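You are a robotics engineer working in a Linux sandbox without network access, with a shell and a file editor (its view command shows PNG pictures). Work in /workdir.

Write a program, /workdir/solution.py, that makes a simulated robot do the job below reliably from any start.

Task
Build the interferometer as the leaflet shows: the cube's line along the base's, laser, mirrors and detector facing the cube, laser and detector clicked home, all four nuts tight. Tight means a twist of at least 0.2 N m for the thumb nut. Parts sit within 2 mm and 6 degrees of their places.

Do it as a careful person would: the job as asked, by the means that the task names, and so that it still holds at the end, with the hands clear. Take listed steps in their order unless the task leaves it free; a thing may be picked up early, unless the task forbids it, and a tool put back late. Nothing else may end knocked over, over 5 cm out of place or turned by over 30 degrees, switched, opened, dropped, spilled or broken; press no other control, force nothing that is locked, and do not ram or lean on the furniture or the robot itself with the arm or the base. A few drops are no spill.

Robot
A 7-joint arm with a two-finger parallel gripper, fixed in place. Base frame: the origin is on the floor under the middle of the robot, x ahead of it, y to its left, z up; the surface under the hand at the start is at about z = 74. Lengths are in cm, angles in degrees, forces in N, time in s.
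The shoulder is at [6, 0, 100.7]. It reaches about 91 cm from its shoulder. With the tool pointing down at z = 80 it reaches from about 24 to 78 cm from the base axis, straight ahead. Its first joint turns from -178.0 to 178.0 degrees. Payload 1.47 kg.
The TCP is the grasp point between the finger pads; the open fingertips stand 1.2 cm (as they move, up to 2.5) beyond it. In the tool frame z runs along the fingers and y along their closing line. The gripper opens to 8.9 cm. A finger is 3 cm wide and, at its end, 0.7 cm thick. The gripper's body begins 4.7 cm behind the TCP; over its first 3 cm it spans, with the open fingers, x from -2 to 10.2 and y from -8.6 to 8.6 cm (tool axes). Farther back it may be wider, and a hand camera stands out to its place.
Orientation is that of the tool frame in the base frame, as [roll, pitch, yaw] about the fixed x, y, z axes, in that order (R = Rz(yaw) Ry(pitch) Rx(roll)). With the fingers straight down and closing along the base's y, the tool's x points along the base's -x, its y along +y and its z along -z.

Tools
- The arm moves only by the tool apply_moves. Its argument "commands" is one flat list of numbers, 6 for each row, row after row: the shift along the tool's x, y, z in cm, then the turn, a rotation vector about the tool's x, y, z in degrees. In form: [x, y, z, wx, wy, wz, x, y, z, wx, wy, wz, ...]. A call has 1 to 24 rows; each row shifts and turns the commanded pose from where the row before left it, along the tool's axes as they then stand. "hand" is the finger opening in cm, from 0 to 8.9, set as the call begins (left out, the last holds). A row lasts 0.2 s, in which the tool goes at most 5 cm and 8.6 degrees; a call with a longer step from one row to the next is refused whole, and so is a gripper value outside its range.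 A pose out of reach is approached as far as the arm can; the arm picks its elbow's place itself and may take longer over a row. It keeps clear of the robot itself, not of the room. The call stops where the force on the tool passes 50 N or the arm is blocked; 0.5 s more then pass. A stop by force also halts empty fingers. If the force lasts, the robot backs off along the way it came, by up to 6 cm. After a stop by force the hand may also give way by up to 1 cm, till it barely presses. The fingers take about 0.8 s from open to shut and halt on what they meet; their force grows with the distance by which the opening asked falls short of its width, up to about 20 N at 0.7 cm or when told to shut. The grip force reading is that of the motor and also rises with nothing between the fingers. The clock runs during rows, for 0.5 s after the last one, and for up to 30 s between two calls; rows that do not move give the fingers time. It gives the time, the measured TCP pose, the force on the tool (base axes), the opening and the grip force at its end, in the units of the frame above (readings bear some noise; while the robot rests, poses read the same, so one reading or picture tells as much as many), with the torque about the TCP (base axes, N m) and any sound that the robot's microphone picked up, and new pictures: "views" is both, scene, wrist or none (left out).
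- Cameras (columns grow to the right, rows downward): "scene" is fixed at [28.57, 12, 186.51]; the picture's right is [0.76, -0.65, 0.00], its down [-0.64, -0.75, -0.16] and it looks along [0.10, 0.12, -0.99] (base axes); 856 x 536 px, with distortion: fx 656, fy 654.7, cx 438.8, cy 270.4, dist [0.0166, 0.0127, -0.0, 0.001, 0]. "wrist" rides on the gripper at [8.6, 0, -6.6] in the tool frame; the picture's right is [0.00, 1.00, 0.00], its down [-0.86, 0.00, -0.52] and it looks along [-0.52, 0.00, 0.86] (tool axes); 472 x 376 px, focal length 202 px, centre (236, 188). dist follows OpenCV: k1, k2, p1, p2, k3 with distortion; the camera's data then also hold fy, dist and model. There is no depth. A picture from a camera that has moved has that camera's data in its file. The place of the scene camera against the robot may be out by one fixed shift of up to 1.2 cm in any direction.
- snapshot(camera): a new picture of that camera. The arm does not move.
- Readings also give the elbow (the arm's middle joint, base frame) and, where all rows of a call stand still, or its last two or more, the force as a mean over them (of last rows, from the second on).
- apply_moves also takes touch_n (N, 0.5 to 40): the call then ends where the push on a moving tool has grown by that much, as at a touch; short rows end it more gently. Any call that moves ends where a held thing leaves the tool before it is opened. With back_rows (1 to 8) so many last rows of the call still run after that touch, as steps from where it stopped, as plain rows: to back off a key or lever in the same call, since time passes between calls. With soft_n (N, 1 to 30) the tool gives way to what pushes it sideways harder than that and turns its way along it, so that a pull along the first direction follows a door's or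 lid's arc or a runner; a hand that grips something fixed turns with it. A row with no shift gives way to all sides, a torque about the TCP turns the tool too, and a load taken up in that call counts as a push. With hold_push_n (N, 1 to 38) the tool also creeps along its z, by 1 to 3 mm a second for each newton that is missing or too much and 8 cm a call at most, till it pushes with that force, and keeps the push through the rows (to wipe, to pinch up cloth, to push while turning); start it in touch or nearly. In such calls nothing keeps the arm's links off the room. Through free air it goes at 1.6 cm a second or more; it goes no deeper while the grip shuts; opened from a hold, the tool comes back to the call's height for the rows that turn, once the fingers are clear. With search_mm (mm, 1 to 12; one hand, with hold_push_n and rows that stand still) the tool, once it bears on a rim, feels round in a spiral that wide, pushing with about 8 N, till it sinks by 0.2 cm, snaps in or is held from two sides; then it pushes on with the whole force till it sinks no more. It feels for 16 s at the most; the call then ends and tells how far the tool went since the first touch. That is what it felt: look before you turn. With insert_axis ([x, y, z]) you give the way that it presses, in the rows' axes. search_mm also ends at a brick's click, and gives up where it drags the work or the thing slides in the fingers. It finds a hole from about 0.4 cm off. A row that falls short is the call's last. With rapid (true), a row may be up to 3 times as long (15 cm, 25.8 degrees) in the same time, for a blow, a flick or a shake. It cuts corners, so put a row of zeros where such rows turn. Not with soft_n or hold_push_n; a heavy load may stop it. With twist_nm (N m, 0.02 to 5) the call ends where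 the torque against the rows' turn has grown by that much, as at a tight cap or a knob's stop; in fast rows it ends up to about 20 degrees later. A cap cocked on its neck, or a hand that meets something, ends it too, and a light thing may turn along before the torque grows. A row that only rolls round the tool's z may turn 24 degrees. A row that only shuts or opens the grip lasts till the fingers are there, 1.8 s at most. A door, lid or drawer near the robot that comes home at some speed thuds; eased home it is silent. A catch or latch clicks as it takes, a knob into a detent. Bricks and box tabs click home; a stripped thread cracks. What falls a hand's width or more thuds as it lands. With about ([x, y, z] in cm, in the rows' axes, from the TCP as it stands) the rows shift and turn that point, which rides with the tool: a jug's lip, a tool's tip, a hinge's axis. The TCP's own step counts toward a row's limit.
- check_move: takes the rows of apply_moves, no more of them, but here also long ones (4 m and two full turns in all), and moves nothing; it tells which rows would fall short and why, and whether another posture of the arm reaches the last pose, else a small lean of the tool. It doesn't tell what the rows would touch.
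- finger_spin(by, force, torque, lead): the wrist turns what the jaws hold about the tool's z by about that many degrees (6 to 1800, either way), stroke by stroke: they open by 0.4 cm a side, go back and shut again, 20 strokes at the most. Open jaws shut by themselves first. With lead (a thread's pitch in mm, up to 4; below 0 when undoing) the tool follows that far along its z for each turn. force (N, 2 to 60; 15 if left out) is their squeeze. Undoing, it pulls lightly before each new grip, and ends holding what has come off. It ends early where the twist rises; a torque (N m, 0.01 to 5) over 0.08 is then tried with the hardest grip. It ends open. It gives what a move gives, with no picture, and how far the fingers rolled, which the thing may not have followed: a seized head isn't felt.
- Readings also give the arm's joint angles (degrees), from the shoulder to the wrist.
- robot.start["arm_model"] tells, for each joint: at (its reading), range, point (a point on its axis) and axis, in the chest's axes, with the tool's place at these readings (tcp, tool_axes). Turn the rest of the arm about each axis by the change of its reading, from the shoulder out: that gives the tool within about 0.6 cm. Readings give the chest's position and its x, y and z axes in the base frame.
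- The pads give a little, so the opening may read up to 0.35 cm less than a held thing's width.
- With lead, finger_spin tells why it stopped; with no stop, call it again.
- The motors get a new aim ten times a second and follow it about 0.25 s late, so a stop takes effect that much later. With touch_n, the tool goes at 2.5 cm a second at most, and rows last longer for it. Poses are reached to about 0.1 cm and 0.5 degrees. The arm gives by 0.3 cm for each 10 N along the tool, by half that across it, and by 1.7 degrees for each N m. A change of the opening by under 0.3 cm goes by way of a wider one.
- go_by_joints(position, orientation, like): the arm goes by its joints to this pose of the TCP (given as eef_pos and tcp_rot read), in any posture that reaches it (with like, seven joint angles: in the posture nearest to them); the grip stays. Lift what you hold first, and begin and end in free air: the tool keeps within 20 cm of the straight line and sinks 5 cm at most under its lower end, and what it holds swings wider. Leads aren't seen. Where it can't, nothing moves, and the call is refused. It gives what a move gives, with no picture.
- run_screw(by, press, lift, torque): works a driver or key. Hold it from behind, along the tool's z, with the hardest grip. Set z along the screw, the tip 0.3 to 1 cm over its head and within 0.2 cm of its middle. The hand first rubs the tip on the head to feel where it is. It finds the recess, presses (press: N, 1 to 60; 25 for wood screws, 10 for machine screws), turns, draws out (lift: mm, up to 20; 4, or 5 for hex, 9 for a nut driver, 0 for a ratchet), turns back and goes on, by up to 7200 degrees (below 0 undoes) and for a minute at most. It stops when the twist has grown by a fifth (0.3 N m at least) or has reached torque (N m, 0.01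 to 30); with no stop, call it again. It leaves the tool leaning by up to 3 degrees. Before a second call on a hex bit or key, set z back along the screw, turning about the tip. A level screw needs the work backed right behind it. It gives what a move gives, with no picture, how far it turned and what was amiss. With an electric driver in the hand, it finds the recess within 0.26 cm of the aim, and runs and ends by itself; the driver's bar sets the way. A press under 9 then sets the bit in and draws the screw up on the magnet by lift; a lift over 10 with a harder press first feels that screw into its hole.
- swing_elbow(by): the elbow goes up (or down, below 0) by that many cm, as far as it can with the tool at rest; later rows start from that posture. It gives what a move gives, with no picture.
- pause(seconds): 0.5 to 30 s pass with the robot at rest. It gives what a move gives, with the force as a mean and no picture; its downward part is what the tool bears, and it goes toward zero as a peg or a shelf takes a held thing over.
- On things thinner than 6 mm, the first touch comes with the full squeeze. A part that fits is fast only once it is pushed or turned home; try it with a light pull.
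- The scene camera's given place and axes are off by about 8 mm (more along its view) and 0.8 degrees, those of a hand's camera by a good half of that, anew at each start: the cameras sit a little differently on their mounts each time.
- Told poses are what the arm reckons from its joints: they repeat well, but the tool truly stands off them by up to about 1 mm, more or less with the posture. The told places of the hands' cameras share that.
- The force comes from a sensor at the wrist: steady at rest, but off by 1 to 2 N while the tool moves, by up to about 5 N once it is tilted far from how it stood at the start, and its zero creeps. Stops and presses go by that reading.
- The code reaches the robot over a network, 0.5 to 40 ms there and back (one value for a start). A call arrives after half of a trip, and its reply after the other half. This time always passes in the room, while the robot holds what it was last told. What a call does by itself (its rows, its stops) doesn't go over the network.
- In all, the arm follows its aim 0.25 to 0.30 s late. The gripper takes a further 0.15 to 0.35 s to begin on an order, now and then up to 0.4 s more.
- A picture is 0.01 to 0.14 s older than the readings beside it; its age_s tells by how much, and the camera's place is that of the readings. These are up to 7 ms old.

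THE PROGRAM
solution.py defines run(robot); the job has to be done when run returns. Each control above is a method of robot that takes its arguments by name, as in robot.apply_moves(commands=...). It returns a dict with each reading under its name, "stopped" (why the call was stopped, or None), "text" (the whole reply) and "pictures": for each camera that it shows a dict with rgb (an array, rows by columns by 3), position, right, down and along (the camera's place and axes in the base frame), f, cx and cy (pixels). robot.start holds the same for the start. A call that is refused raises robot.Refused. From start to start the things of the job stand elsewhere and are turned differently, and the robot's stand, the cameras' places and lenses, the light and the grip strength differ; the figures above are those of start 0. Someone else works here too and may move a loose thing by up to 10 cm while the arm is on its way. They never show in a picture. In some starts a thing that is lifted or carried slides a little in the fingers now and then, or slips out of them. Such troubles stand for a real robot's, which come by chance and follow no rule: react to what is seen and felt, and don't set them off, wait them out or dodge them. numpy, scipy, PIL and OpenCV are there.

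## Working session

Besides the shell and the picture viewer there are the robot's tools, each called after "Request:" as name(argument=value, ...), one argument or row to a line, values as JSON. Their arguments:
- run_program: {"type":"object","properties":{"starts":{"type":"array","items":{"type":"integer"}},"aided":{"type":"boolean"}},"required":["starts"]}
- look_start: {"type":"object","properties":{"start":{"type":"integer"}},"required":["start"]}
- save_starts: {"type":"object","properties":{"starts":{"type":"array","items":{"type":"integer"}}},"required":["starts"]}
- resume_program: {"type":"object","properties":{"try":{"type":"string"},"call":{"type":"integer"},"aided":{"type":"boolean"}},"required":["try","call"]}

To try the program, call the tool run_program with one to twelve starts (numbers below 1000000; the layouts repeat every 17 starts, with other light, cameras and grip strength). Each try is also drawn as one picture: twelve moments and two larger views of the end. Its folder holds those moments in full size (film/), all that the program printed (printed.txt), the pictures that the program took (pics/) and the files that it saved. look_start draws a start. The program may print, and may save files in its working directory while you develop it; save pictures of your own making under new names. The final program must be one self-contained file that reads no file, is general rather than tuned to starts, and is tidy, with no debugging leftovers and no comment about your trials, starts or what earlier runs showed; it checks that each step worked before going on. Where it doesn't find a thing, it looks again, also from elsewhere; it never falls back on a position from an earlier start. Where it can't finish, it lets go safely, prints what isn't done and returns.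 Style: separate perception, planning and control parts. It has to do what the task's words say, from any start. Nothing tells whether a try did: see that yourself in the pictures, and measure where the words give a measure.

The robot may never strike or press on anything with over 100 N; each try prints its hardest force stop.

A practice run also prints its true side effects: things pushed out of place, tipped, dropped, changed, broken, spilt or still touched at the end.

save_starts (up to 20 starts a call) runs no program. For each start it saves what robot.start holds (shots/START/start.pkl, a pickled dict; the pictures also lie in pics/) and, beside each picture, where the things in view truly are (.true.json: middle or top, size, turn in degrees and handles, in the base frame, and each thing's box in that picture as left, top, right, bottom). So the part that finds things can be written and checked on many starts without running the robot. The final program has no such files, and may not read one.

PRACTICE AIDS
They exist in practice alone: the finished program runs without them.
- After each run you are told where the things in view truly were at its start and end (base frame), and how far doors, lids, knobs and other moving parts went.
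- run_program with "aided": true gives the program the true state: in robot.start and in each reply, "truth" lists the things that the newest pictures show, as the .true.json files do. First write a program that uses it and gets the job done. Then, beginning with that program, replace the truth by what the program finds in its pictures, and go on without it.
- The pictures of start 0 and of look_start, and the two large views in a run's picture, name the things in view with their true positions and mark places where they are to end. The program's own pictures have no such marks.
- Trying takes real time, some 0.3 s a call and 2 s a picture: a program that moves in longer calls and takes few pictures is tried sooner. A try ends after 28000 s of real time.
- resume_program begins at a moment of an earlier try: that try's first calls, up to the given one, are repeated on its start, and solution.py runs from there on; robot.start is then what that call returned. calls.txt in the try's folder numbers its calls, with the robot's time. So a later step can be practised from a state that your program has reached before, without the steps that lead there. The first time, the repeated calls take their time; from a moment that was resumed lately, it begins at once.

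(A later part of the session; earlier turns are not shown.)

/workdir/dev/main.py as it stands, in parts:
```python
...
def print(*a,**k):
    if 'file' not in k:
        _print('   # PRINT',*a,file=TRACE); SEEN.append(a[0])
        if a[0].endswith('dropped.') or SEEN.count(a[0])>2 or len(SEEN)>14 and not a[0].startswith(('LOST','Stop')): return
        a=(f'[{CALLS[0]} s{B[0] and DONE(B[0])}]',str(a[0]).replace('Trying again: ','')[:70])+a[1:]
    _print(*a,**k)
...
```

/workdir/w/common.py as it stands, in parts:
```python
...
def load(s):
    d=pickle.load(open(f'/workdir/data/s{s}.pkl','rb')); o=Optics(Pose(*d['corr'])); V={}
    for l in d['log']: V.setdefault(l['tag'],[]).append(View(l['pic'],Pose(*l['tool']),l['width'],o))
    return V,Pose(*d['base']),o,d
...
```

Request:
run_program(
  starts=[322,323,324,325,326,327,328,329,330,331,332,334],
)

```text
start 322: the program ran to its end; ended at 2528 s after 863 calls; force stops 0; side effects: none; picture: runs/028_start322/film.png
truly, at the start (base frame, cm): beam splitter cube middle [31.9, 20.7, 75.1], turned -40.0 degrees; aperture slide middle [6.0, 64.8, 75.4], turned 30.0 degrees; lens slide middle [11.5, 38.0, 75.4], turned -77.0 degrees; mirror mount middle [5.7, 46.6, 74.9], turned -114.0 degrees; mirror mount middle [18.7, 30.8, 75.4], turned -52.0 degrees; wave plate slide middle [36.9, 48.2, 75.4], turned -85.0 degrees; filter slide middle [31.5, 38.2, 75.4], turned 129.0 degrees; drying cartridge middle [28.6, 23.4, 75.3], turned -132.0 degrees; housing wall middle [36.6, 72.3, 75.8], turned -4.0 degrees; clear lid middle [72.9, 17.3, 75.3], turned -41.0 degrees; corner sleeve middle [65.2, -13.8, 75.8], turned -45.0 degrees; corner sleeve middle [56.9, -6.1, 75.8], turned 35.0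 degrees; corner sleeve middle [67.0, 0.2, 76.2], turned -175.0 degrees; corner sleeve middle [51.5, 5.6, 76.2], turned 157.0 degrees; laser module middle [9.2, 55.3, 75.8], turned -90.0 degrees; detector module middle [17.2, 34.5, 75.4], turned 56.0 degrees
truly, at the end (base frame, cm): beam splitter cube middle [48.7, 31.0, 76.9], turned 135.0 degrees; aperture slide middle [44.1, 35.7, 77.2], turned -44.0 degrees; lens slide middle [45.9, 33.8, 77.2], turned -44.0 degrees; mirror mount middle [53.0, 35.2, 77.2], turned 45.0 degrees; wave plate slide middle [50.9, 33.2, 77.2], turned 45.0 degrees; drying cartridge middle [46.3, 40.0, 77.1], turned -175.0 degrees; housing wall middle [46.9, 32.8, 77.2], turned 135.0 degrees; clear lid middle [46.9, 32.9, 80.4], turned -45.0 degrees; corner sleeve middle [34.1, 35.3, 77.2], turned 93.0 degrees; corner sleeve middle [44.4, 45.7, 77.2], turned -172.0 degrees; corner sleeve middle [59.7, 30.4, 77.2], turned -62.0 degrees; laser module middle [41.8, 37.9, 77.1], turned -45.0 degrees; thumb nut middle [59.7, 30.4, 80.2], turned -55.0 degrees; thumb nut middle [34.1, 35.3, 80.2], turned -125.0 degrees; thumb nut middle [44.4, 45.6, 80.2], turned -49.0 degrees; interferometer base middle [46.9, 32.8, 77.3], turned -45.0 degrees
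A catch has let go; pressing the parts home again.
The interferometer is built.

start 323: the simulator could not run this start; take another

start 324: the program ran to its end; ended at 2453 s after 827 calls; force stops 0; side effects: none; picture: runs/028_start324/film.png
truly, at the start (base frame, cm): beam splitter cube middle [18.2, 40.0, 75.1], turned 178.0 degrees; aperture slide middle [46.1, 53.1, 75.4], turned -173.0 degrees; lens slide middle [21.4, 69.9, 75.4], turned 177.0 degrees; mirror mount middle [32.6, 38.7, 76.2], turned -137.0 degrees; mirror mount middle [13.7, 44.7, 75.4], turned -126.0 degrees; wave plate slide middle [42.1, 43.3, 75.4], turned -127.0 degrees; filter slide middle [18.9, 63.6, 75.4], turned 153.0 degrees; drying cartridge middle [33.8, 27.0, 75.3], turned 10.0 degrees; housing wall middle [40.5, 66.2, 75.8], turned -125.0 degrees; clear lid middle [80.2, 15.6, 75.3], turned -49.0 degrees; corner sleeve middle [59.8, 48.3, 75.8], turned 160.0 degrees; corner sleeve middle [57.7, -0.9, 75.8], turned 31.0 degrees; corner sleeve middle [73.9, -13.6, 75.8], turned -40.0 degrees; corner sleeve middle [67.1, 7.9, 76.2], turned -176.0 degrees; laser module middle [53.4, 53.7, 75.3], turned 138.0 degrees; detector module middle [46.1, 47.0, 75.4], turned 0.0 degrees
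truly, at the end (base frame, cm): beam splitter cube middle [55.9, 31.0, 76.9], turned 135.0 degrees; aperture slide middle [51.2, 35.7, 77.2], turned 135.0 degrees; lens slide middle [53.0, 33.9, 77.2], turned 134.0 degrees; mirror mount middle [60.1, 35.3, 77.2], turned 45.0 degrees; mirror mount middle [59.4, 27.5, 77.2], turned -45.0 degrees; wave plate slide middle [58.1, 33.2, 77.2], turned -135.0 degrees; filter slide middle [53.5, 28.7, 77.2], turned -135.0 degrees; drying cartridge middle [53.4, 40.1, 77.1], turned 168.0 degrees; housing wall middle [54.0, 32.9, 77.2], turned -45.0 degrees; clear lid middle [54.1, 32.9, 80.4], turned -45.0 degrees; corner sleeve middle [41.2, 35.4, 77.2], turned 22.0 degrees; corner sleeve middle [56.5, 20.1, 77.2], turned 96.0 degrees; corner sleeve middle [66.9, 30.4, 77.2], turned 8.0 degrees; corner sleeve middle [51.6, 45.7, 77.2], turned -127.0 degrees; laser module middle [48.9, 38.0, 77.1], turned -45.0 degrees; detector module middle [51.7, 26.9, 77.2], turned -45.0 degrees
Trying again: carrying was broken off: stopped in row 19: the held thing left the tool; the commanded pose is now the measured one.
The interferometer is built.

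start 325: the program ran to its end; ended at 2293 s after 801 calls; force stops 0; side effects: none; picture: runs/028_start325/film.png
truly, at the start (base frame, cm): beam splitter cube middle [4.5, 72.3, 75.1], turned 140.0 degrees; aperture slide middle [19.7, 75.5, 75.4], turned -93.0 degrees; lens slide middle [-3.6, 64.4, 75.4], turned -154.0 degrees; mirror mount middle [-4.2, 55.8, 75.4], turned 75.0 degrees; mirror mount middle [8.9, 42.1, 75.4], turned -60.0 degrees; wave plate slide middle [10.6, 60.7, 76.2], turned -134.0 degrees; filter slide middle [19.9, 37.1, 75.4], turned 116.0 degrees; drying cartridge middle [-9.0, 61.9, 75.3], turned -116.0 degrees; housing wall middle [31.5, 63.6, 75.8], turned 40.0 degrees; clear lid middle [76.8, 18.3, 75.3], turned -54.0 degrees; corner sleeve middle [33.2, 21.4, 75.8], turned 74.0 degrees; corner sleeve middle [27.6, 24.6, 75.8], turned -164.0 degrees; corner sleeve middle [46.8, 4.1, 75.8], turned -113.0 degrees; corner sleeve middle [53.8, 30.3, 75.8], turned 121.0 degrees; laser module middle [22.6, 30.6, 75.3], turned 97.0 degrees; detector module middle [25.2, 75.7, 75.4], turned 114.0 degrees
truly, at the end (base frame, cm): beam splitter cube middle [41.7, 38.1, 76.9], turned -45.0 degrees; aperture slide middle [37.1, 42.7, 77.2], turned -45.0 degrees; lens slide middle [38.9, 40.9, 77.2], turned -45.0 degrees; mirror mount middle [46.0, 42.3, 77.2], turned 45.0 degrees; mirror mount middle [45.3, 34.5, 77.2], turned -45.0 degrees; wave plate slide middle [43.9, 40.3, 77.2], turned 45.0 degrees; filter slide middle [39.4, 35.7, 77.2], turned -134.0 degrees; drying cartridge middle [39.4, 47.1, 77.1], turned -148.0 degrees; housing wall middle [39.9, 39.9, 77.2], turned 135.0 degrees; clear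 lid middle [40.0, 39.9, 80.4], turned -45.0 degrees; corner sleeve middle [27.1, 42.5, 77.2], turned -164.0 degrees; corner sleeve middle [52.7, 37.3, 77.2], turned -161.0 degrees; corner sleeve middle [37.5, 52.8, 77.2], turned -53.0 degrees; corner sleeve middle [42.3, 27.1, 77.2], turned -36.0 degrees; laser module middle [34.8, 45.0, 77.1], turned -45.0 degrees; detector module middle [37.5, 33.9, 77.2], turned -45.0 degrees
The interferometer is built.

start 326: the program ran to its end; ended at 2307 s after 753 calls; force stops 0; side effects: none; picture: runs/028_start326/film.png
truly, at the start (base frame, cm): beam splitter cube middle [28.2, 0.9, 75.1], turned 8.0 degrees; aperture slide middle [52.6, 8.2, 75.4], turned -160.0 degrees; lens slide middle [47.4, 7.3, 75.4], turned 10.0 degrees; mirror mount middle [25.7, 19.4, 75.4], turned 102.0 degrees; mirror mount middle [58.2, -13.7, 75.4], turned 29.0 degrees; wave plate slide middle [32.7, -18.2, 75.4], turned 103.0 degrees; drying cartridge middle [31.5, 11.9, 76.1], turned 144.0 degrees; housing wall middle [61.9, 24.6, 75.8], turned -22.0 degrees; clear lid middle [51.8, -40.5, 75.3], turned -94.0 degrees; corner sleeve middle [34.3, -1.7, 75.8], turned -85.0 degrees; corner sleeve middle [30.5, -33.5, 76.2], turned -23.0 degrees; corner sleeve middle [31.6, -13.4, 75.8], turned 161.0 degrees; corner sleeve middle [26.5, -21.4, 75.8], turned -152.0 degrees; laser module middle [34.1, -6.7, 75.3], turned -14.0 degrees; detector module middle [31.7, 7.4, 76.2], turned 1.0 degrees; thumb nut middle [28.6, -8.3, 74.7], turned -88.0 degrees
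truly, at the end (base frame, cm): beam splitter cube middle [46.4, -12.6, 76.9], turned 90.0 degrees; aperture slide middle [46.4, -6.0, 77.2], turned 89.0 degrees; lens slide middle [46.5, -8.6, 77.2], turned -90.0 degrees; mirror mount middle [52.4, -12.6, 77.2], turned 0.0 degrees; mirror mount middle [46.4, -17.6, 77.2], turned -90.0 degrees; wave plate slide middle [49.6, -12.6, 77.2], turned 180.0 degrees; filter slide middle [43.1, -12.6, 77.2], turned 0.0 degrees; drying cartridge middle [51.1, -4.5, 77.1], turned 82.0 degrees; housing wall middle [46.4, -10.0, 77.2], turned -90.0 degrees; clear lid middle [46.5, -10.0, 80.4], turned -90.0 degrees; corner sleeve middle [39.2, 0.9, 77.2], turned -158.0 degrees; corner sleeve middle [53.8, 0.8, 77.2], turned 155.0 degrees; corner sleeve middle [39.0, -20.7, 77.2], turned -97.0 degrees; corner sleeve middle [53.7, -20.8, 77.2], turned 67.0 degrees; laser module middle [46.5, -2.8, 77.1], turned -90.0 degrees; detector module middle [40.5, -12.6, 77.2], turned -90.0 degrees
The interferometer is built.

start 327: the program ran to its end; ended at 2650 s after 993 calls; force stops 0; side effects: none; picture: runs/028_start327/film.png
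truly, at the start (base frame, cm): beam splitter cube middle [45.1, 12.5, 75.1], turned 125.0 degrees; aperture slide middle [39.8, 23.3, 75.4], turned -11.0 degrees; lens slide middle [39.8, 35.6, 75.4], turned 135.0 degrees; mirror mount middle [60.1, 26.1, 74.9], turned 70.0 degrees; mirror mount middle [45.4, 6.3, 75.4], turned 131.0 degrees; wave plate slide middle [58.4, 48.9, 75.4], turned 90.0 degrees; filter slide middle [45.5, 49.2, 75.4], turned 4.0 degrees; drying cartridge middle [41.8, 20.9, 75.1], turned 84.0 degrees; housing wall middle [81.4, 30.7, 75.8], turned 3.0 degrees; clear lid middle [68.6, -26.7, 75.3], turned -91.0 degrees; corner sleeve middle [47.5, -7.0, 75.8], turned 67.0 degrees; corner sleeve middle [73.6, 2.3, 75.8], turned 34.0 degrees; corner sleeve middle [50.8, -32.6, 76.2], turned -121.0 degrees; corner sleeve middle [63.0, -45.3, 75.8], turned -83.0 degrees; laser module middle [52.3, 48.9, 75.3], turned -132.0 degrees; detector module middle [73.7, 7.3, 75.4], turned 37.0 degrees
truly, at the end (base frame, cm): aperture slide middle [61.5, 4.0, 77.2], turned -90.0 degrees; lens slide middle [61.4, 1.3, 77.2], turned -91.0 degrees; mirror mount middle [67.4, -2.7, 77.2], turned 0.0 degrees; mirror mount middle [61.4, -7.6, 77.2], turned -91.0 degrees; wave plate slide middle [64.5, -2.7, 77.2], turned -1.0 degrees; filter slide middle [58.1, -2.6, 77.2], turned 180.0 degrees; drying cartridge middle [66.1, 5.4, 77.1], turned 115.0 degrees; housing wall middle [61.4, -0.1, 77.2], turned 89.0 degrees; clear lid middle [61.4, -0.1, 80.4], turned -91.0 degrees; corner sleeve middle [54.2, 10.9, 77.2], turned -133.0 degrees; corner sleeve middle [54.0, -10.8, 77.2], turned -119.0 degrees; corner sleeve middle [68.8, 10.7, 77.2],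 turned 127.0 degrees; corner sleeve middle [68.6, -10.9, 77.2], turned -64.0 degrees; laser module middle [61.5, 7.2, 77.1], turned -91.0 degrees; detector module middle [55.5, -2.6, 77.2], turned -90.0 degrees; thumb nut middle [54.0, -10.8, 80.2], turned 11.0 degrees
Trying again: carrying was broken off: stopped in row 1: the held thing left the tool; the commanded pose is now the measured one.
The interferometer is built.

start 328: the simulator could not run this start; take another

start 329: the program ran to its end; ended at 2977 s after 899 calls; force stops 0; side effects: none; picture: runs/028_start329/film.png
truly, at the start (base frame, cm): beam splitter cube middle [36.3, 25.9, 75.1], turned -128.0 degrees; aperture slide middle [39.7, 5.0, 75.4], turned -68.0 degrees; lens slide middle [53.7, 38.6, 75.4], turned -138.0 degrees; mirror mount middle [40.8, 14.2, 74.9], turned -10.0 degrees; mirror mount middle [71.7, 4.0, 75.4], turned 66.0 degrees; wave plate slide middle [43.5, -5.2, 75.4], turned -102.0 degrees; filter slide middle [40.3, 31.2, 76.2], turned -166.0 degrees; drying cartridge middle [53.9, 31.1, 75.1], turned 98.0 degrees; housing wall middle [65.1, 29.6, 75.8], turned -85.0 degrees; clear lid middle [66.4, -29.9, 75.3], turned 85.0 degrees; corner sleeve middle [35.4, -25.7, 75.8], turned -140.0 degrees; corner sleeve middle [44.0, 4.6, 75.8], turned 179.0 degrees; corner sleeve middle [53.1, -47.3, 75.8], turned -163.0 degrees; corner sleeve middle [53.0, -34.8, 75.8], turned 129.0 degrees; laser module middle [45.0, 46.5, 75.3], turned 158.0 degrees; detector module middle [52.4, 20.9, 75.8], turned -172.0 degrees
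truly, at the end (base frame, cm): beam splitter cube middle [56.5, -2.6, 76.9], turned -90.0 degrees; aperture slide middle [56.5, 4.0, 77.2], turned 90.0 degrees; lens slide middle [56.5, 1.4, 77.2], turned -90.0 degrees; mirror mount middle [62.4, -2.6, 77.2], turned 0.0 degrees; wave plate slide middle [59.6, -2.6, 77.2], turned -180.0 degrees; drying cartridge middle [61.2, 5.5, 77.1], turned 127.0 degrees; housing wall middle [56.4, 0.0, 77.2], turned 90.0 degrees; clear lid middle [56.5, 0.0, 80.4], turned -90.0 degrees; corner sleeve middle [49.1, 10.9, 77.2], turned 61.0 degrees; corner sleeve middle [63.7, 10.8, 77.2], turned -69.0 degrees; corner sleeve middle [63.8, -10.7, 77.2], turned 144.0 degrees; laser module middle [56.5, 7.2, 77.1], turned -90.0 degrees; thumb nut middle [63.8, 10.8, 80.2], turned 67.0 degrees; thumb nut middle [63.8, -10.8, 80.2], turned -156.0 degrees; thumb nut middle [49.2, 10.8, 80.2], turned -47.0 degrees; interferometer base middle [56.5, 0.0, 77.3], turned -90.0 degrees
The interferometer is built.

start 330: the program ran to its end; ended at 2243 s after 794 calls; force stops 0; side effects: none; picture: runs/028_start330/film.png
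truly, at the start (base frame, cm): beam splitter cube middle [11.2, 69.9, 75.1], turned 112.0 degrees; aperture slide middle [38.0, 28.5, 75.4], turned -71.0 degrees; lens slide middle [13.7, 63.9, 75.4], turned 176.0 degrees; mirror mount middle [29.7, 66.2, 75.4], turned -74.0 degrees; mirror mount middle [28.4, 48.6, 76.2], turned -25.0 degrees; wave plate slide middle [42.6, 31.8, 75.4], turned -154.0 degrees; filter slide middle [9.6, 56.4, 75.4], turned -86.0 degrees; drying cartridge middle [19.8, 45.9, 75.3], turned -54.0 degrees; housing wall middle [44.2, 72.9, 75.8], turned -157.0 degrees; clear lid middle [76.6, 23.7, 75.3], turned -47.0 degrees; corner sleeve middle [46.9, 18.5, 75.8], turned -131.0 degrees; corner sleeve middle [48.4, 24.7, 75.8], turned 177.0 degrees; corner sleeve middle [50.6, 17.1, 75.8], turned 125.0 degrees; corner sleeve middle [60.8, 21.5, 76.2], turned 82.0 degrees; laser module middle [23.5, 41.6, 75.3], turned -5.0 degrees; detector module middle [28.2, 37.1, 75.4], turned 4.0 degrees
truly, at the end (base frame, cm): beam splitter cube middle [55.9, 38.1, 76.9], turned -45.0 degrees; aperture slide middle [51.2, 42.7, 77.2], turned 135.0 degrees; lens slide middle [53.1, 40.9, 77.2], turned -45.0 degrees; mirror mount middle [60.2, 42.3, 77.2], turned 45.0 degrees; mirror mount middle [59.4, 34.6, 77.2], turned -44.0 degrees; wave plate slide middle [58.1, 40.3, 77.2], turned -135.0 degrees; filter slide middle [53.6, 35.7, 77.2], turned -135.0 degrees; drying cartridge middle [53.5, 47.1, 77.1], turned -119.0 degrees; housing wall middle [54.1, 39.9, 77.2], turned 135.0 degrees; clear lid middle [54.0, 39.9, 80.4], turned -45.0 degrees; corner sleeve middle [51.6, 52.7, 77.2], turned -37.0 degrees; corner sleeve middle [41.3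, 42.4, 77.2], turned 39.0 degrees; corner sleeve middle [66.9, 37.4, 77.2], turned -82.0 degrees; corner sleeve middle [56.6, 27.1, 77.2], turned 42.0 degrees; laser module middle [49.0, 45.0, 77.1], turned -45.0 degrees; detector module middle [51.7, 33.9, 77.2], turned -44.0 degrees
The interferometer is built.

start 331: the program ran to its end; ended at 2459 s after 889 calls; force stops 0; side effects: none; picture: runs/028_start331/film.png
truly, at the start (base frame, cm): beam splitter cube middle [27.7, 34.6, 75.1], turned 75.0 degrees; aperture slide middle [24.7, 23.7, 75.4], turned -22.0 degrees; lens slide middle [26.6, 19.1, 75.4], turned 157.0 degrees; mirror mount middle [37.8, 38.5, 75.4], turned -163.0 degrees; mirror mount middle [62.0, 0.0, 75.4], turned -9.0 degrees; wave plate slide middle [29.8, -2.9, 75.4], turned 177.0 degrees; filter slide middle [26.6, 27.9, 74.4], turned 18.0 degrees; drying cartridge middle [31.9, 2.2, 75.3], turned 122.0 degrees; housing wall middle [61.8, 27.0, 75.8], turned 69.0 degrees; clear lid middle [57.3, -46.2, 75.3], turned 1.0 degrees; corner sleeve middle [40.0, -46.1, 76.2], turned -112.0 degrees; corner sleeve middle [36.3, -48.9, 76.2], turned 167.0 degrees; corner sleeve middle [28.0, -22.4, 75.8], turned -24.0 degrees; corner sleeve middle [30.0, -15.3, 75.8], turned -114.0 degrees; laser module middle [33.7, -7.3, 75.3], turned 136.0 degrees; detector module middle [27.2, 2.3, 75.4], turned -40.0 degrees
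truly, at the end (base frame, cm): beam splitter cube middle [46.5, -12.6, 76.9], turned 90.0 degrees; aperture slide middle [46.4, -6.0, 77.2], turned 89.0 degrees; lens slide middle [46.5, -8.6, 77.2], turned 90.0 degrees; mirror mount middle [52.5, -12.6, 77.2], turned 0.0 degrees; mirror mount middle [46.5, -17.6, 77.2], turned -90.0 degrees; wave plate slide middle [49.6, -12.6, 77.2], turned 180.0 degrees; filter slide middle [43.2, -12.6, 77.2], turned -180.0 degrees; drying cartridge middle [51.2, -4.5, 77.1], turned 146.0 degrees; housing wall middle [46.4, -10.1, 77.2], turned 90.0 degrees; clear lid middle [46.5, -10.0, 80.4], turned -90.0 degrees; corner sleeve middle [53.8, -20.8, 77.2], turned 0.0 degrees; corner sleeve middle [53.8, 0.7, 77.2], turned -22.0 degrees; corner sleeve middle [39.1, -20.8, 77.2], turned -143.0 degrees; corner sleeve middle [39.2, 0.8, 77.2], turned -83.0 degrees; laser module middle [46.5, -2.8, 77.1], turned -90.0 degrees; detector module middle [40.6, -12.6, 77.2], turned -90.0 degrees
Trying again: the mirror did not go into its place.
Trying again: carrying was broken off: the fingers are empty.
Trying again: carrying was broken off: stopped in row 8: the held thing left the tool; the commanded pose is now the measured one.
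The interferometer is built.

start 332: the program ran to its end; ended at 2532 s after 839 calls; force stops 0; side effects: none; picture: runs/028_start332/film.png
truly, at the start (base frame, cm): beam splitter cube middle [39.4, 32.9, 75.1], turned -2.0 degrees; aperture slide middle [35.3, 18.6, 75.4], turned 104.0 degrees; lens slide middle [32.9, 34.8, 74.4], turned 63.0 degrees; mirror mount middle [29.6, 22.3, 75.4], turned -43.0 degrees; mirror mount middle [21.3, 26.6, 76.2], turned -128.0 degrees; wave plate slide middle [10.3, 53.8, 75.4], turned 79.0 degrees; filter slide middle [31.4, 15.5, 75.4], turned 27.0 degrees; drying cartridge middle [26.9, 44.3, 75.3], turned 82.0 degrees; housing wall middle [38.1, 50.7, 75.8], turned -40.0 degrees; clear lid middle [78.9, 8.1, 75.3], turned -47.0 degrees; corner sleeve middle [76.9, -18.0, 75.8], turned 105.0 degrees; corner sleeve middle [69.1, -6.8, 76.2], turned -176.0 degrees; corner sleeve middle [44.0, 12.1, 75.8], turned 14.0 degrees; corner sleeve middle [55.6, -12.4, 75.8], turned -146.0 degrees; laser module middle [38.1, 12.3, 75.3], turned -111.0 degrees; detector module middle [19.3, 50.4, 75.4], turned -154.0 degrees
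truly, at the end (base frame, cm): beam splitter cube middle [52.3, 20.4, 76.9], turned -45.0 degrees; aperture slide middle [47.6, 25.1, 77.2], turned 135.0 degrees; lens slide middle [49.4, 23.2, 77.2], turned 135.0 degrees; mirror mount middle [55.7, 16.8, 77.2], turned -45.0 degrees; mirror mount middle [56.5, 24.6, 77.2], turned 45.0 degrees; wave plate slide middle [54.5, 22.5, 77.2], turned 44.0 degrees; filter slide middle [49.9, 18.0, 77.2], turned 44.0 degrees; drying cartridge middle [49.9, 29.4, 77.1], turned 24.0 degrees; housing wall middle [50.4, 22.2, 77.2], turned -45.0 degrees; clear lid middle [50.4, 22.2, 80.4], turned -45.0 degrees; corner sleeve middle [48.1, 35.1, 77.2], turned 22.0 degrees; corner sleeve middle [63.3, 19.7, 77.2], turned 82.0 degrees; corner sleeve middle [37.6, 24.8, 77.2], turned -66.0 degrees; corner sleeve middle [52.8, 9.4, 77.2], turned 115.0 degrees; laser module middle [45.4, 27.3, 77.1], turned -45.0 degrees; detector module middle [48.1, 16.2, 77.2], turned -45.0 degrees
The interferometer is built.

start 334: the program ran to its end; ended at 2522 s after 883 calls; force stops 0; side effects: none; picture: runs/028_start334/film.png
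truly, at the start (base frame, cm): beam splitter cube middle [13.3, 45.6, 75.1], turned 102.0 degrees; aperture slide middle [40.3, 42.6, 74.4], turned 158.0 degrees; lens slide middle [35.8, 25.7, 75.4], turned 38.0 degrees; mirror mount middle [33.3, 31.1, 75.4], turned 178.0 degrees; mirror mount middle [69.5, 40.3, 75.4], turned -125.0 degrees; wave plate slide middle [41.4, 15.6, 75.4], turned 53.0 degrees; filter slide middle [43.2, 54.1, 75.4], turned -70.0 degrees; drying cartridge middle [38.2, 28.4, 75.3], turned 125.0 degrees; housing wall middle [29.1, 65.4, 75.8], turned -54.0 degrees; clear lid middle [85.1, 21.4, 75.3], turned -129.0 degrees; corner sleeve middle [50.7, 16.6, 75.8], turned 163.0 degrees; corner sleeve middle [75.2, -11.1, 75.8], turned 163.0 degrees; corner sleeve middle [62.6, -7.2, 75.8], turned -21.0 degrees; corner sleeve middle [72.0, 6.1, 76.2], turned -27.0 degrees; laser module middle [38.1, 22.5, 75.3], turned -136.0 degrees; detector module middle [48.1, 48.5, 75.4], turned 105.0 degrees
truly, at the end (base frame, cm): beam splitter cube middle [55.9, 31.1, 76.9], turned -45.0 degrees; aperture slide middle [51.2, 35.7, 77.2], turned -45.0 degrees; lens slide middle [53.1, 33.9, 77.2], turned -44.0 degrees; mirror mount middle [60.1, 35.3, 77.2], turned 44.0 degrees; mirror mount middle [59.5, 27.5, 77.2], turned -45.0 degrees; wave plate slide middle [58.1, 33.2, 77.2], turned -135.0 degrees; filter slide middle [53.6, 28.7, 77.2], turned -136.0 degrees; drying cartridge middle [53.5, 40.1, 77.1], turned 79.0 degrees; housing wall middle [54.1, 32.9, 77.2], turned 135.0 degrees; clear lid middle [54.1, 32.9, 80.4], turned -45.0 degrees; corner sleeve middle [41.3, 35.4, 77.2], turned 67.0 degrees; corner sleeve middle [66.9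, 30.4, 77.2], turned 75.0 degrees; corner sleeve middle [51.6, 45.7, 77.2], turned 109.0 degrees; corner sleeve middle [56.6, 20.1, 77.2], turned 82.0 degrees; laser module middle [49.0, 38.0, 77.1], turned -45.0 degrees; detector module middle [51.7, 26.9, 77.2], turned -45.0 degrees
The interferometer is built.
```

```bash
cd /workdir; cp solution.py w/final_v9.py; ls runs/028_start322 runs/028_start322/film; python3 -c "
from PIL import Image
print(Image.open('runs/028_start322/film.png').size)
import glob
for f in sorted(glob.glob('runs/028_start322/film/*')): print(f, Image.open(f).size)"; ls runs/028_start322/pics | tail -4
```

```text
runs/028_start322:
calls.txt
film
film.png
pics
printed.txt
solution.py

runs/028_start322/film:
00_0s.png
01_46s.png
02_117s.png
03_193s.png
04_311s.png
05_606s.png
06_749s.png
07_1030s.png
08_1279s.png
09_1593s.png
10_2340s.png
11_2528s.png
(1280, 1000)
runs/028_start322/film/00_0s.png (640, 400)
runs/028_start322/film/01_46s.png (640, 400)
runs/028_start322/film/02_117s.png (640, 400)
runs/028_start322/film/03_193s.png (640, 400)
runs/028_start322/film/04_311s.png (640, 400)
runs/028_start322/film/05_606s.png (640, 400)
runs/028_start322/film/06_749s.png (640, 400)
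runs/028_start322/film/07_1030s.png (640, 400)
runs/028_start322/film/08_1279s.png (640, 400)
runs/028_start322/film/09_1593s.png (640, 400)
runs/028_start322/film/10_2340s.png (640, 400)
runs/028_start322/film/11_2528s.png (640, 400)
933_wrist.json
933_wrist.png
935_wrist.json
935_wrist.png
```

View /workdir/runs/028_start322/film.png

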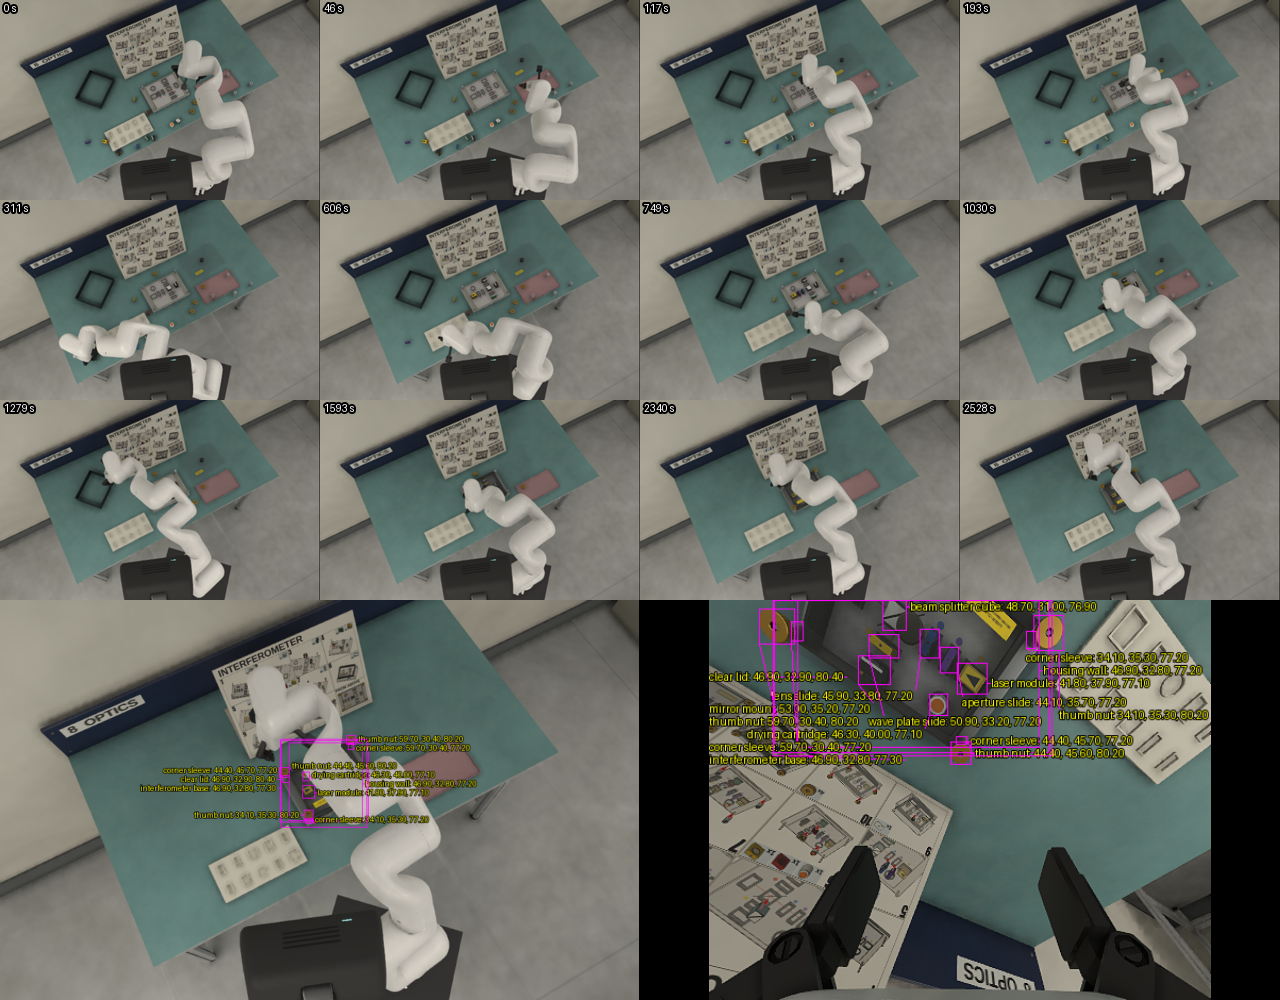

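```bash
cd /workdir && cat runs/028_start322/pics/935_wrist.json | head -c 600; echo; cat > w/endcheck.py <<'EOF'
import json,glob,numpy as np,cv2
B={322:(46.9,32.85,-45),324:(54.05,32.9,-45),325:(39.95,39.9,-45),326:(46.5,-10,-90),327:(61.4,-0.05,-90.5),329:(56.5,0,-90),330:(54.05,39.9,-45),331:(46.5,-10,-90),332:(50.4,22.2,-45),334:(54.1,32.9,-45)}
rows=[]
for s,(x,y,a) in B.items():
    c,n=np.cos(np.radians(a)),np.sin(np.radians(a)); W=lambda u,v,z:np.array([x+c*u-n*v,y+n*u+c*v,75.8+z])
    P=[(f[:-5]+'.png',json.load(open(f))) for f in sorted(glob.glob(f'runs/028_start{s}/pics/*_wrist.json'),key=lambda f:int(f.split('/')[-1].split('_')[0]))]
    def proj(j,p):
        d=np.asarray(p)-j['position']; z=d@np.array(j['along']); return np.stack([j['cx']+j['f']*(d@np.array(j['right']))/z,j['cy']+j['f']*(d@np.array(j['down']))/z],-1),z
    row=[]
    for u,v in ((-10.85,-7.34),(10.85,-7.34),(10.85,7.34),(-10.85,7.34)):
        p=W(u,v,4.4)
        for f,j in P[::-1]:
            q,z=proj(j,p)
            if 5<z<19 and 60<q[0]<412 and 45<q[1]<235: break
        r=2.4*j['f']/z; M=np.array([[55/r,0,55-q[0]*55/r],[0,55/r,55-q[1]*55/r]]); im=cv2.warpAffine(cv2.imread(f),M,(110,110),flags=cv2.INTER_CUBIC)
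        cv2.putText(im,f'{s}:'+f.split('/')[-1][:-10],(1,10),0,0.35,(0,255,255)); row.append(im)
    g=np.array([[W(u,v,2.8) for u in np.linspace(-10,10,136)] for v in np.linspace(8.1,-8.1,110)]); best=None
    for f,j in P[::-1]:
        q,z=proj(j,g); ok=((q[...,0]>0)&(q[...,0]<472)&(q[...,1]>0)&(q[...,1]<250)).mean()
        if ok>0.93 and z.mean()<26 and np.linalg.norm((np.array(j['position'])-W(0,0,0))[:2])<11: break
    im=cv2.remap(cv2.imread(f),q[...,0].astype('f4'),q[...,1].astype('f4'),cv2.INTER_CUBIC); im=np.clip(im*1.5,0,255).astype('u1'); cv2.putText(im,f.split('/')[-1][:-10],(1,10),0,0.35,(0,255,255)); row.append(im)
    rows.append(np.hstack(row))
im=np.vstack([np.hstack(rows[k:k+2]) for k in range(0,10,2)]); cv2.imwrite('w/end028.png',cv2.resize(im,None,fx=1.35,fy=1.35,interpolation=cv2.INTER_CUBIC))
EOF
python3 w/endcheck.py
```

```text
{"position": [42.79, 37.15, 92.33], "right": [-0.9845, 0.1754, -0.0021], "down": [0.149, 0.8425, 0.5177], "along": [0.0926, 0.5093, -0.8556], "f": 202.4, "cx": 236.0, "cy": 188.0, "age_s": 0.045}
```

View /workdir/w/end028.png

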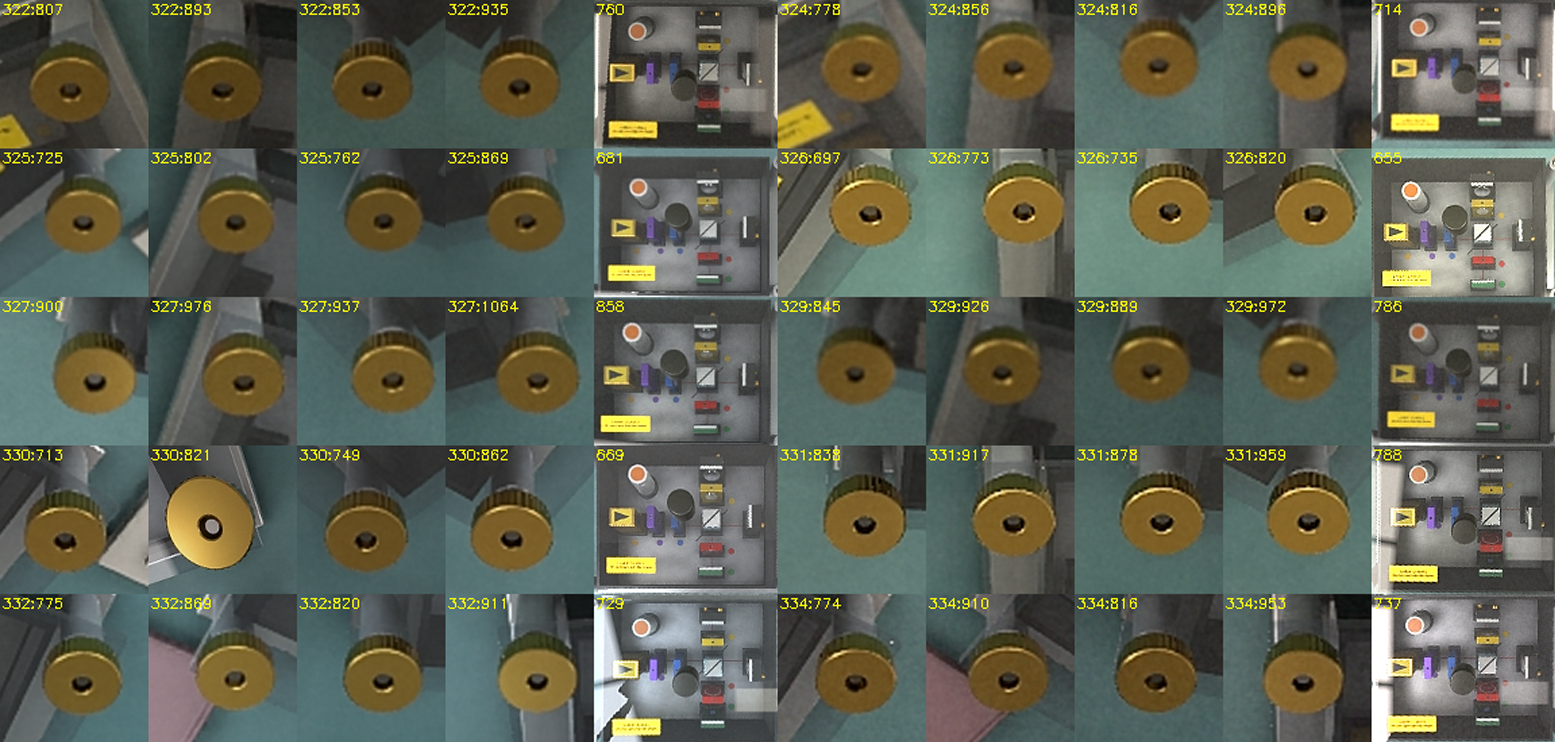

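```bash
cd /workdir && python3 - <<'EOF'
import json,glob,numpy as np
x,y,a=46.9,32.85,-45; c,n=np.cos(np.radians(a)),np.sin(np.radians(a))
F=sorted(glob.glob('runs/028_start322/pics/*_wrist.json'),key=lambda f:int(f.split('/')[-1].split('_')[0]))
for k,f in enumerate(F):
    j=json.load(open(f)); p=np.array(j['position']); al=np.array(j['along']); dn=np.array(j['down'])
    tz=0.86*al-0.52*dn; tx=-0.52*al-0.86*dn; t=p-8.6*tx+6.6*tz
    for d in (12,):
        q=t+tz*d; u=np.array([c*(q[0]-x)+n*(q[1]-y),-n*(q[0]-x)+c*(q[1]-y),q[2]-75.8])
        if np.linalg.norm(u-[0,0,1.4])<0.6: print('picture',k,f.split('/')[-1],'looks over the base',u.round(1))
EOF
grep -c . runs/028_start322/calls.txt; awk '$1>=225 && $1<=300 {printf "%s:%s:%s ", $1,$2,substr($4,1,5)}' runs/028_start322/calls.txt
```

```text
picture 63 258_wrist.json looks over the base [-0.   0.2  1.2]
picture 64 260_wrist.json looks over the base [-0.   0.1  1.2]
picture 65 262_wrist.json looks over the base [0.1 0.1 1.2]
picture 170 688_wrist.json looks over the base [0.1 0.1 1.2]
picture 171 690_wrist.json looks over the base [0.1 0.1 1.2]
picture 172 692_wrist.json looks over the base [-0.   0.1  1.1]
picture 177 717_wrist.json looks over the base [0.  0.1 1.2]
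picture 178 719_wrist.json looks over the base [0.  0.1 1.2]
picture 182 729_wrist.json looks over the base [0.1 0.1 1.1]
picture 183 731_wrist.json looks over the base [0.  0.1 1.2]
picture 184 733_wrist.json looks over the base [0.  0.1 1.1]
863
225:461.8:apply 226:464.0:apply 227:465.6:go_by 228:467.1:go_by 229:468.2:apply 230:471.5:go_by 231:472.6:apply 232:476.7:go_by 233:477.8:apply 234:490.6:apply 235:492.5:apply 236:496.2:go_by 237:497.2:apply 238:499.9:apply 239:501.3:apply 240:502.2:apply 241:504.2:apply 242:505.4:apply 243:506.9:apply 244:509.0:apply 245:510.7:apply 246:513.9:apply 247:515.3:apply 248:516.8:apply 249:518.0:apply 250:519.9:apply 251:522.6:go_by 252:523.6:apply 253:526.7:go_by 254:527.8:apply 255:531.9:go_by 256:532.9:apply 257:537.2:apply 258:538.8:apply 259:542.8:go_by 260:543.7:apply 261:544.6:apply 262:547.3:apply 263:548.9:apply 264:549.9:apply 265:551.8:apply 266:553.0:apply 267:557.8:apply 268:559.0:apply 269:560.0:apply 270:560.9:apply 271:562.5:apply 272:564.3:apply 273:565.3:apply 274:567.0:apply 275:570.2:apply 276:571.6:apply 277:572.8:apply 278:574.5:apply 279:576.2:apply 280:577.2:apply 281:579.1:apply 282:581.8:go_by 283:582.7:apply 284:586.7:go_by 285:587.7:apply 286:590.7:go_by 287:592.5:apply 288:596.5:go_by 289:597.5:apply 290:600.6:go_by 291:601.7:apply 292:606.0:apply 293:608.3:apply 294:614.3:go_by 295:615.3:apply 296:616.2:apply 297:618.8:apply 298:620.1:apply 299:621.1:apply 300:623.2:apply 
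```

```bash
cd /workdir && cmp w/final_v9.py runs/028_start322/solution.py && cat > solution.py <<'EOF'
def run(robot):
    seen = {}
    for p in ([43, 29, 98], [38, 24, 98], [47, 22, 98]):
        try:
            robot.go_by_joints(position=p, orientation=[180, 0, 45])
        except robot.Refused as e:
            print(e)
            continue
        for t in robot.apply_moves(commands=[0] * 6, views="wrist").get("truth", []):
            if t["name"].startswith(("laser", "detector", "thumb")):
                seen[t["name"], tuple(t["centre"])] = t["foot_top_z"]
    print(seen)
EOF
python3 -m py_compile solution.py
```

```text
(no output)
```

Request:
resume_program(
  try="028_start322",
  call=863,
  aided=true,
)

```text
start 322: the program ran to its end; ended at 2536 s after 6 calls; force stops 0; side effects: none; picture: runs/029_start322/film.png
truly, at the start (base frame, cm): beam splitter cube middle [31.9, 20.7, 75.1], turned -40.0 degrees; aperture slide middle [6.0, 64.8, 75.4], turned 30.0 degrees; lens slide middle [11.5, 38.0, 75.4], turned -77.0 degrees; mirror mount middle [5.7, 46.6, 74.9], turned -114.0 degrees; mirror mount middle [18.7, 30.8, 75.4], turned -52.0 degrees; wave plate slide middle [36.9, 48.2, 75.4], turned -85.0 degrees; filter slide middle [31.5, 38.2, 75.4], turned 129.0 degrees; drying cartridge middle [28.6, 23.4, 75.3], turned -132.0 degrees; housing wall middle [36.6, 72.3, 75.8], turned -4.0 degrees; clear lid middle [72.9, 17.3, 75.3], turned -41.0 degrees; corner sleeve middle [65.2, -13.8, 75.8], turned -45.0 degrees; corner sleeve middle [56.9, -6.1, 75.8], turned 35.0 degrees; corner sleeve middle [67.0, 0.2, 76.2], turned -175.0 degrees; corner sleeve middle [51.5, 5.6, 76.2], turned 157.0 degrees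; laser module middle [9.2, 55.3, 75.8], turned -90.0 degrees; detector module middle [17.2, 34.5, 75.4], turned 56.0 degrees
truly, at the end (base frame, cm): beam splitter cube middle [48.7, 31.0, 76.9], turned 135.0 degrees; aperture slide middle [44.1, 35.7, 77.2], turned -44.0 degrees; lens slide middle [45.9, 33.8, 77.2], turned -44.0 degrees; mirror mount middle [53.0, 35.2, 77.2], turned 45.0 degrees; mirror mount middle [52.3, 27.5, 77.2], turned -45.0 degrees; wave plate slide middle [50.9, 33.2, 77.2], turned 45.0 degrees; filter slide middle [46.4, 28.7, 77.2], turned 45.0 degrees; drying cartridge middle [46.3, 40.0, 77.1], turned -175.0 degrees; housing wall middle [46.9, 32.8, 77.2], turned 135.0 degrees; clear lid middle [46.9, 32.9, 80.4], turned -45.0 degrees; corner sleeve middle [49.4, 20.0, 77.2], turned 142.0 degrees; corner sleeve middle [34.1, 35.3, 77.2], turned 93.0 degrees; corner sleeve middle [44.4, 45.7, 77.2], turned -172.0 degrees; corner sleeve middle [59.7, 30.4, 77.2], turned -62.0 degrees; laser module middle [41.8, 37.9, 77.1], turned -45.0 degrees; detector module middle [44.6, 26.8, 77.2], turned -45.0 degrees
{('laser module', (41.8, 37.9, 77.1)): [75.8, 78.4], ('detector module', (44.6, 26.8, 77.2)): [75.8, 78.6], ('thumb nut', (59.7, 30.4, 80.2)): [79.5, 80.9]}
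```

```bash
cd /workdir && cp w/final_v9.py solution.py && cmp solution.py runs/028_start334/solution.py && python3 -m py_compile solution.py && tail -14 solution.py
```

```text
def run(robot):
    arm, builder = Arm(robot), None
    try:
        builder = Builder(arm, find_base(arm))
        builder.build()
        print("Not done: a catch has let go under the lid." if builder.unlatched else "The interferometer is built.")
    except (Lost, Trouble) as reason:
        left = builder.world.open_steps if builder else range(len(STEPS))
        print(f"Stopped: {reason}. Not built in: {', '.join(STEPS[step][0].name for step in left)}.")
    finally:
        if builder:
            builder.stand_clear()
```

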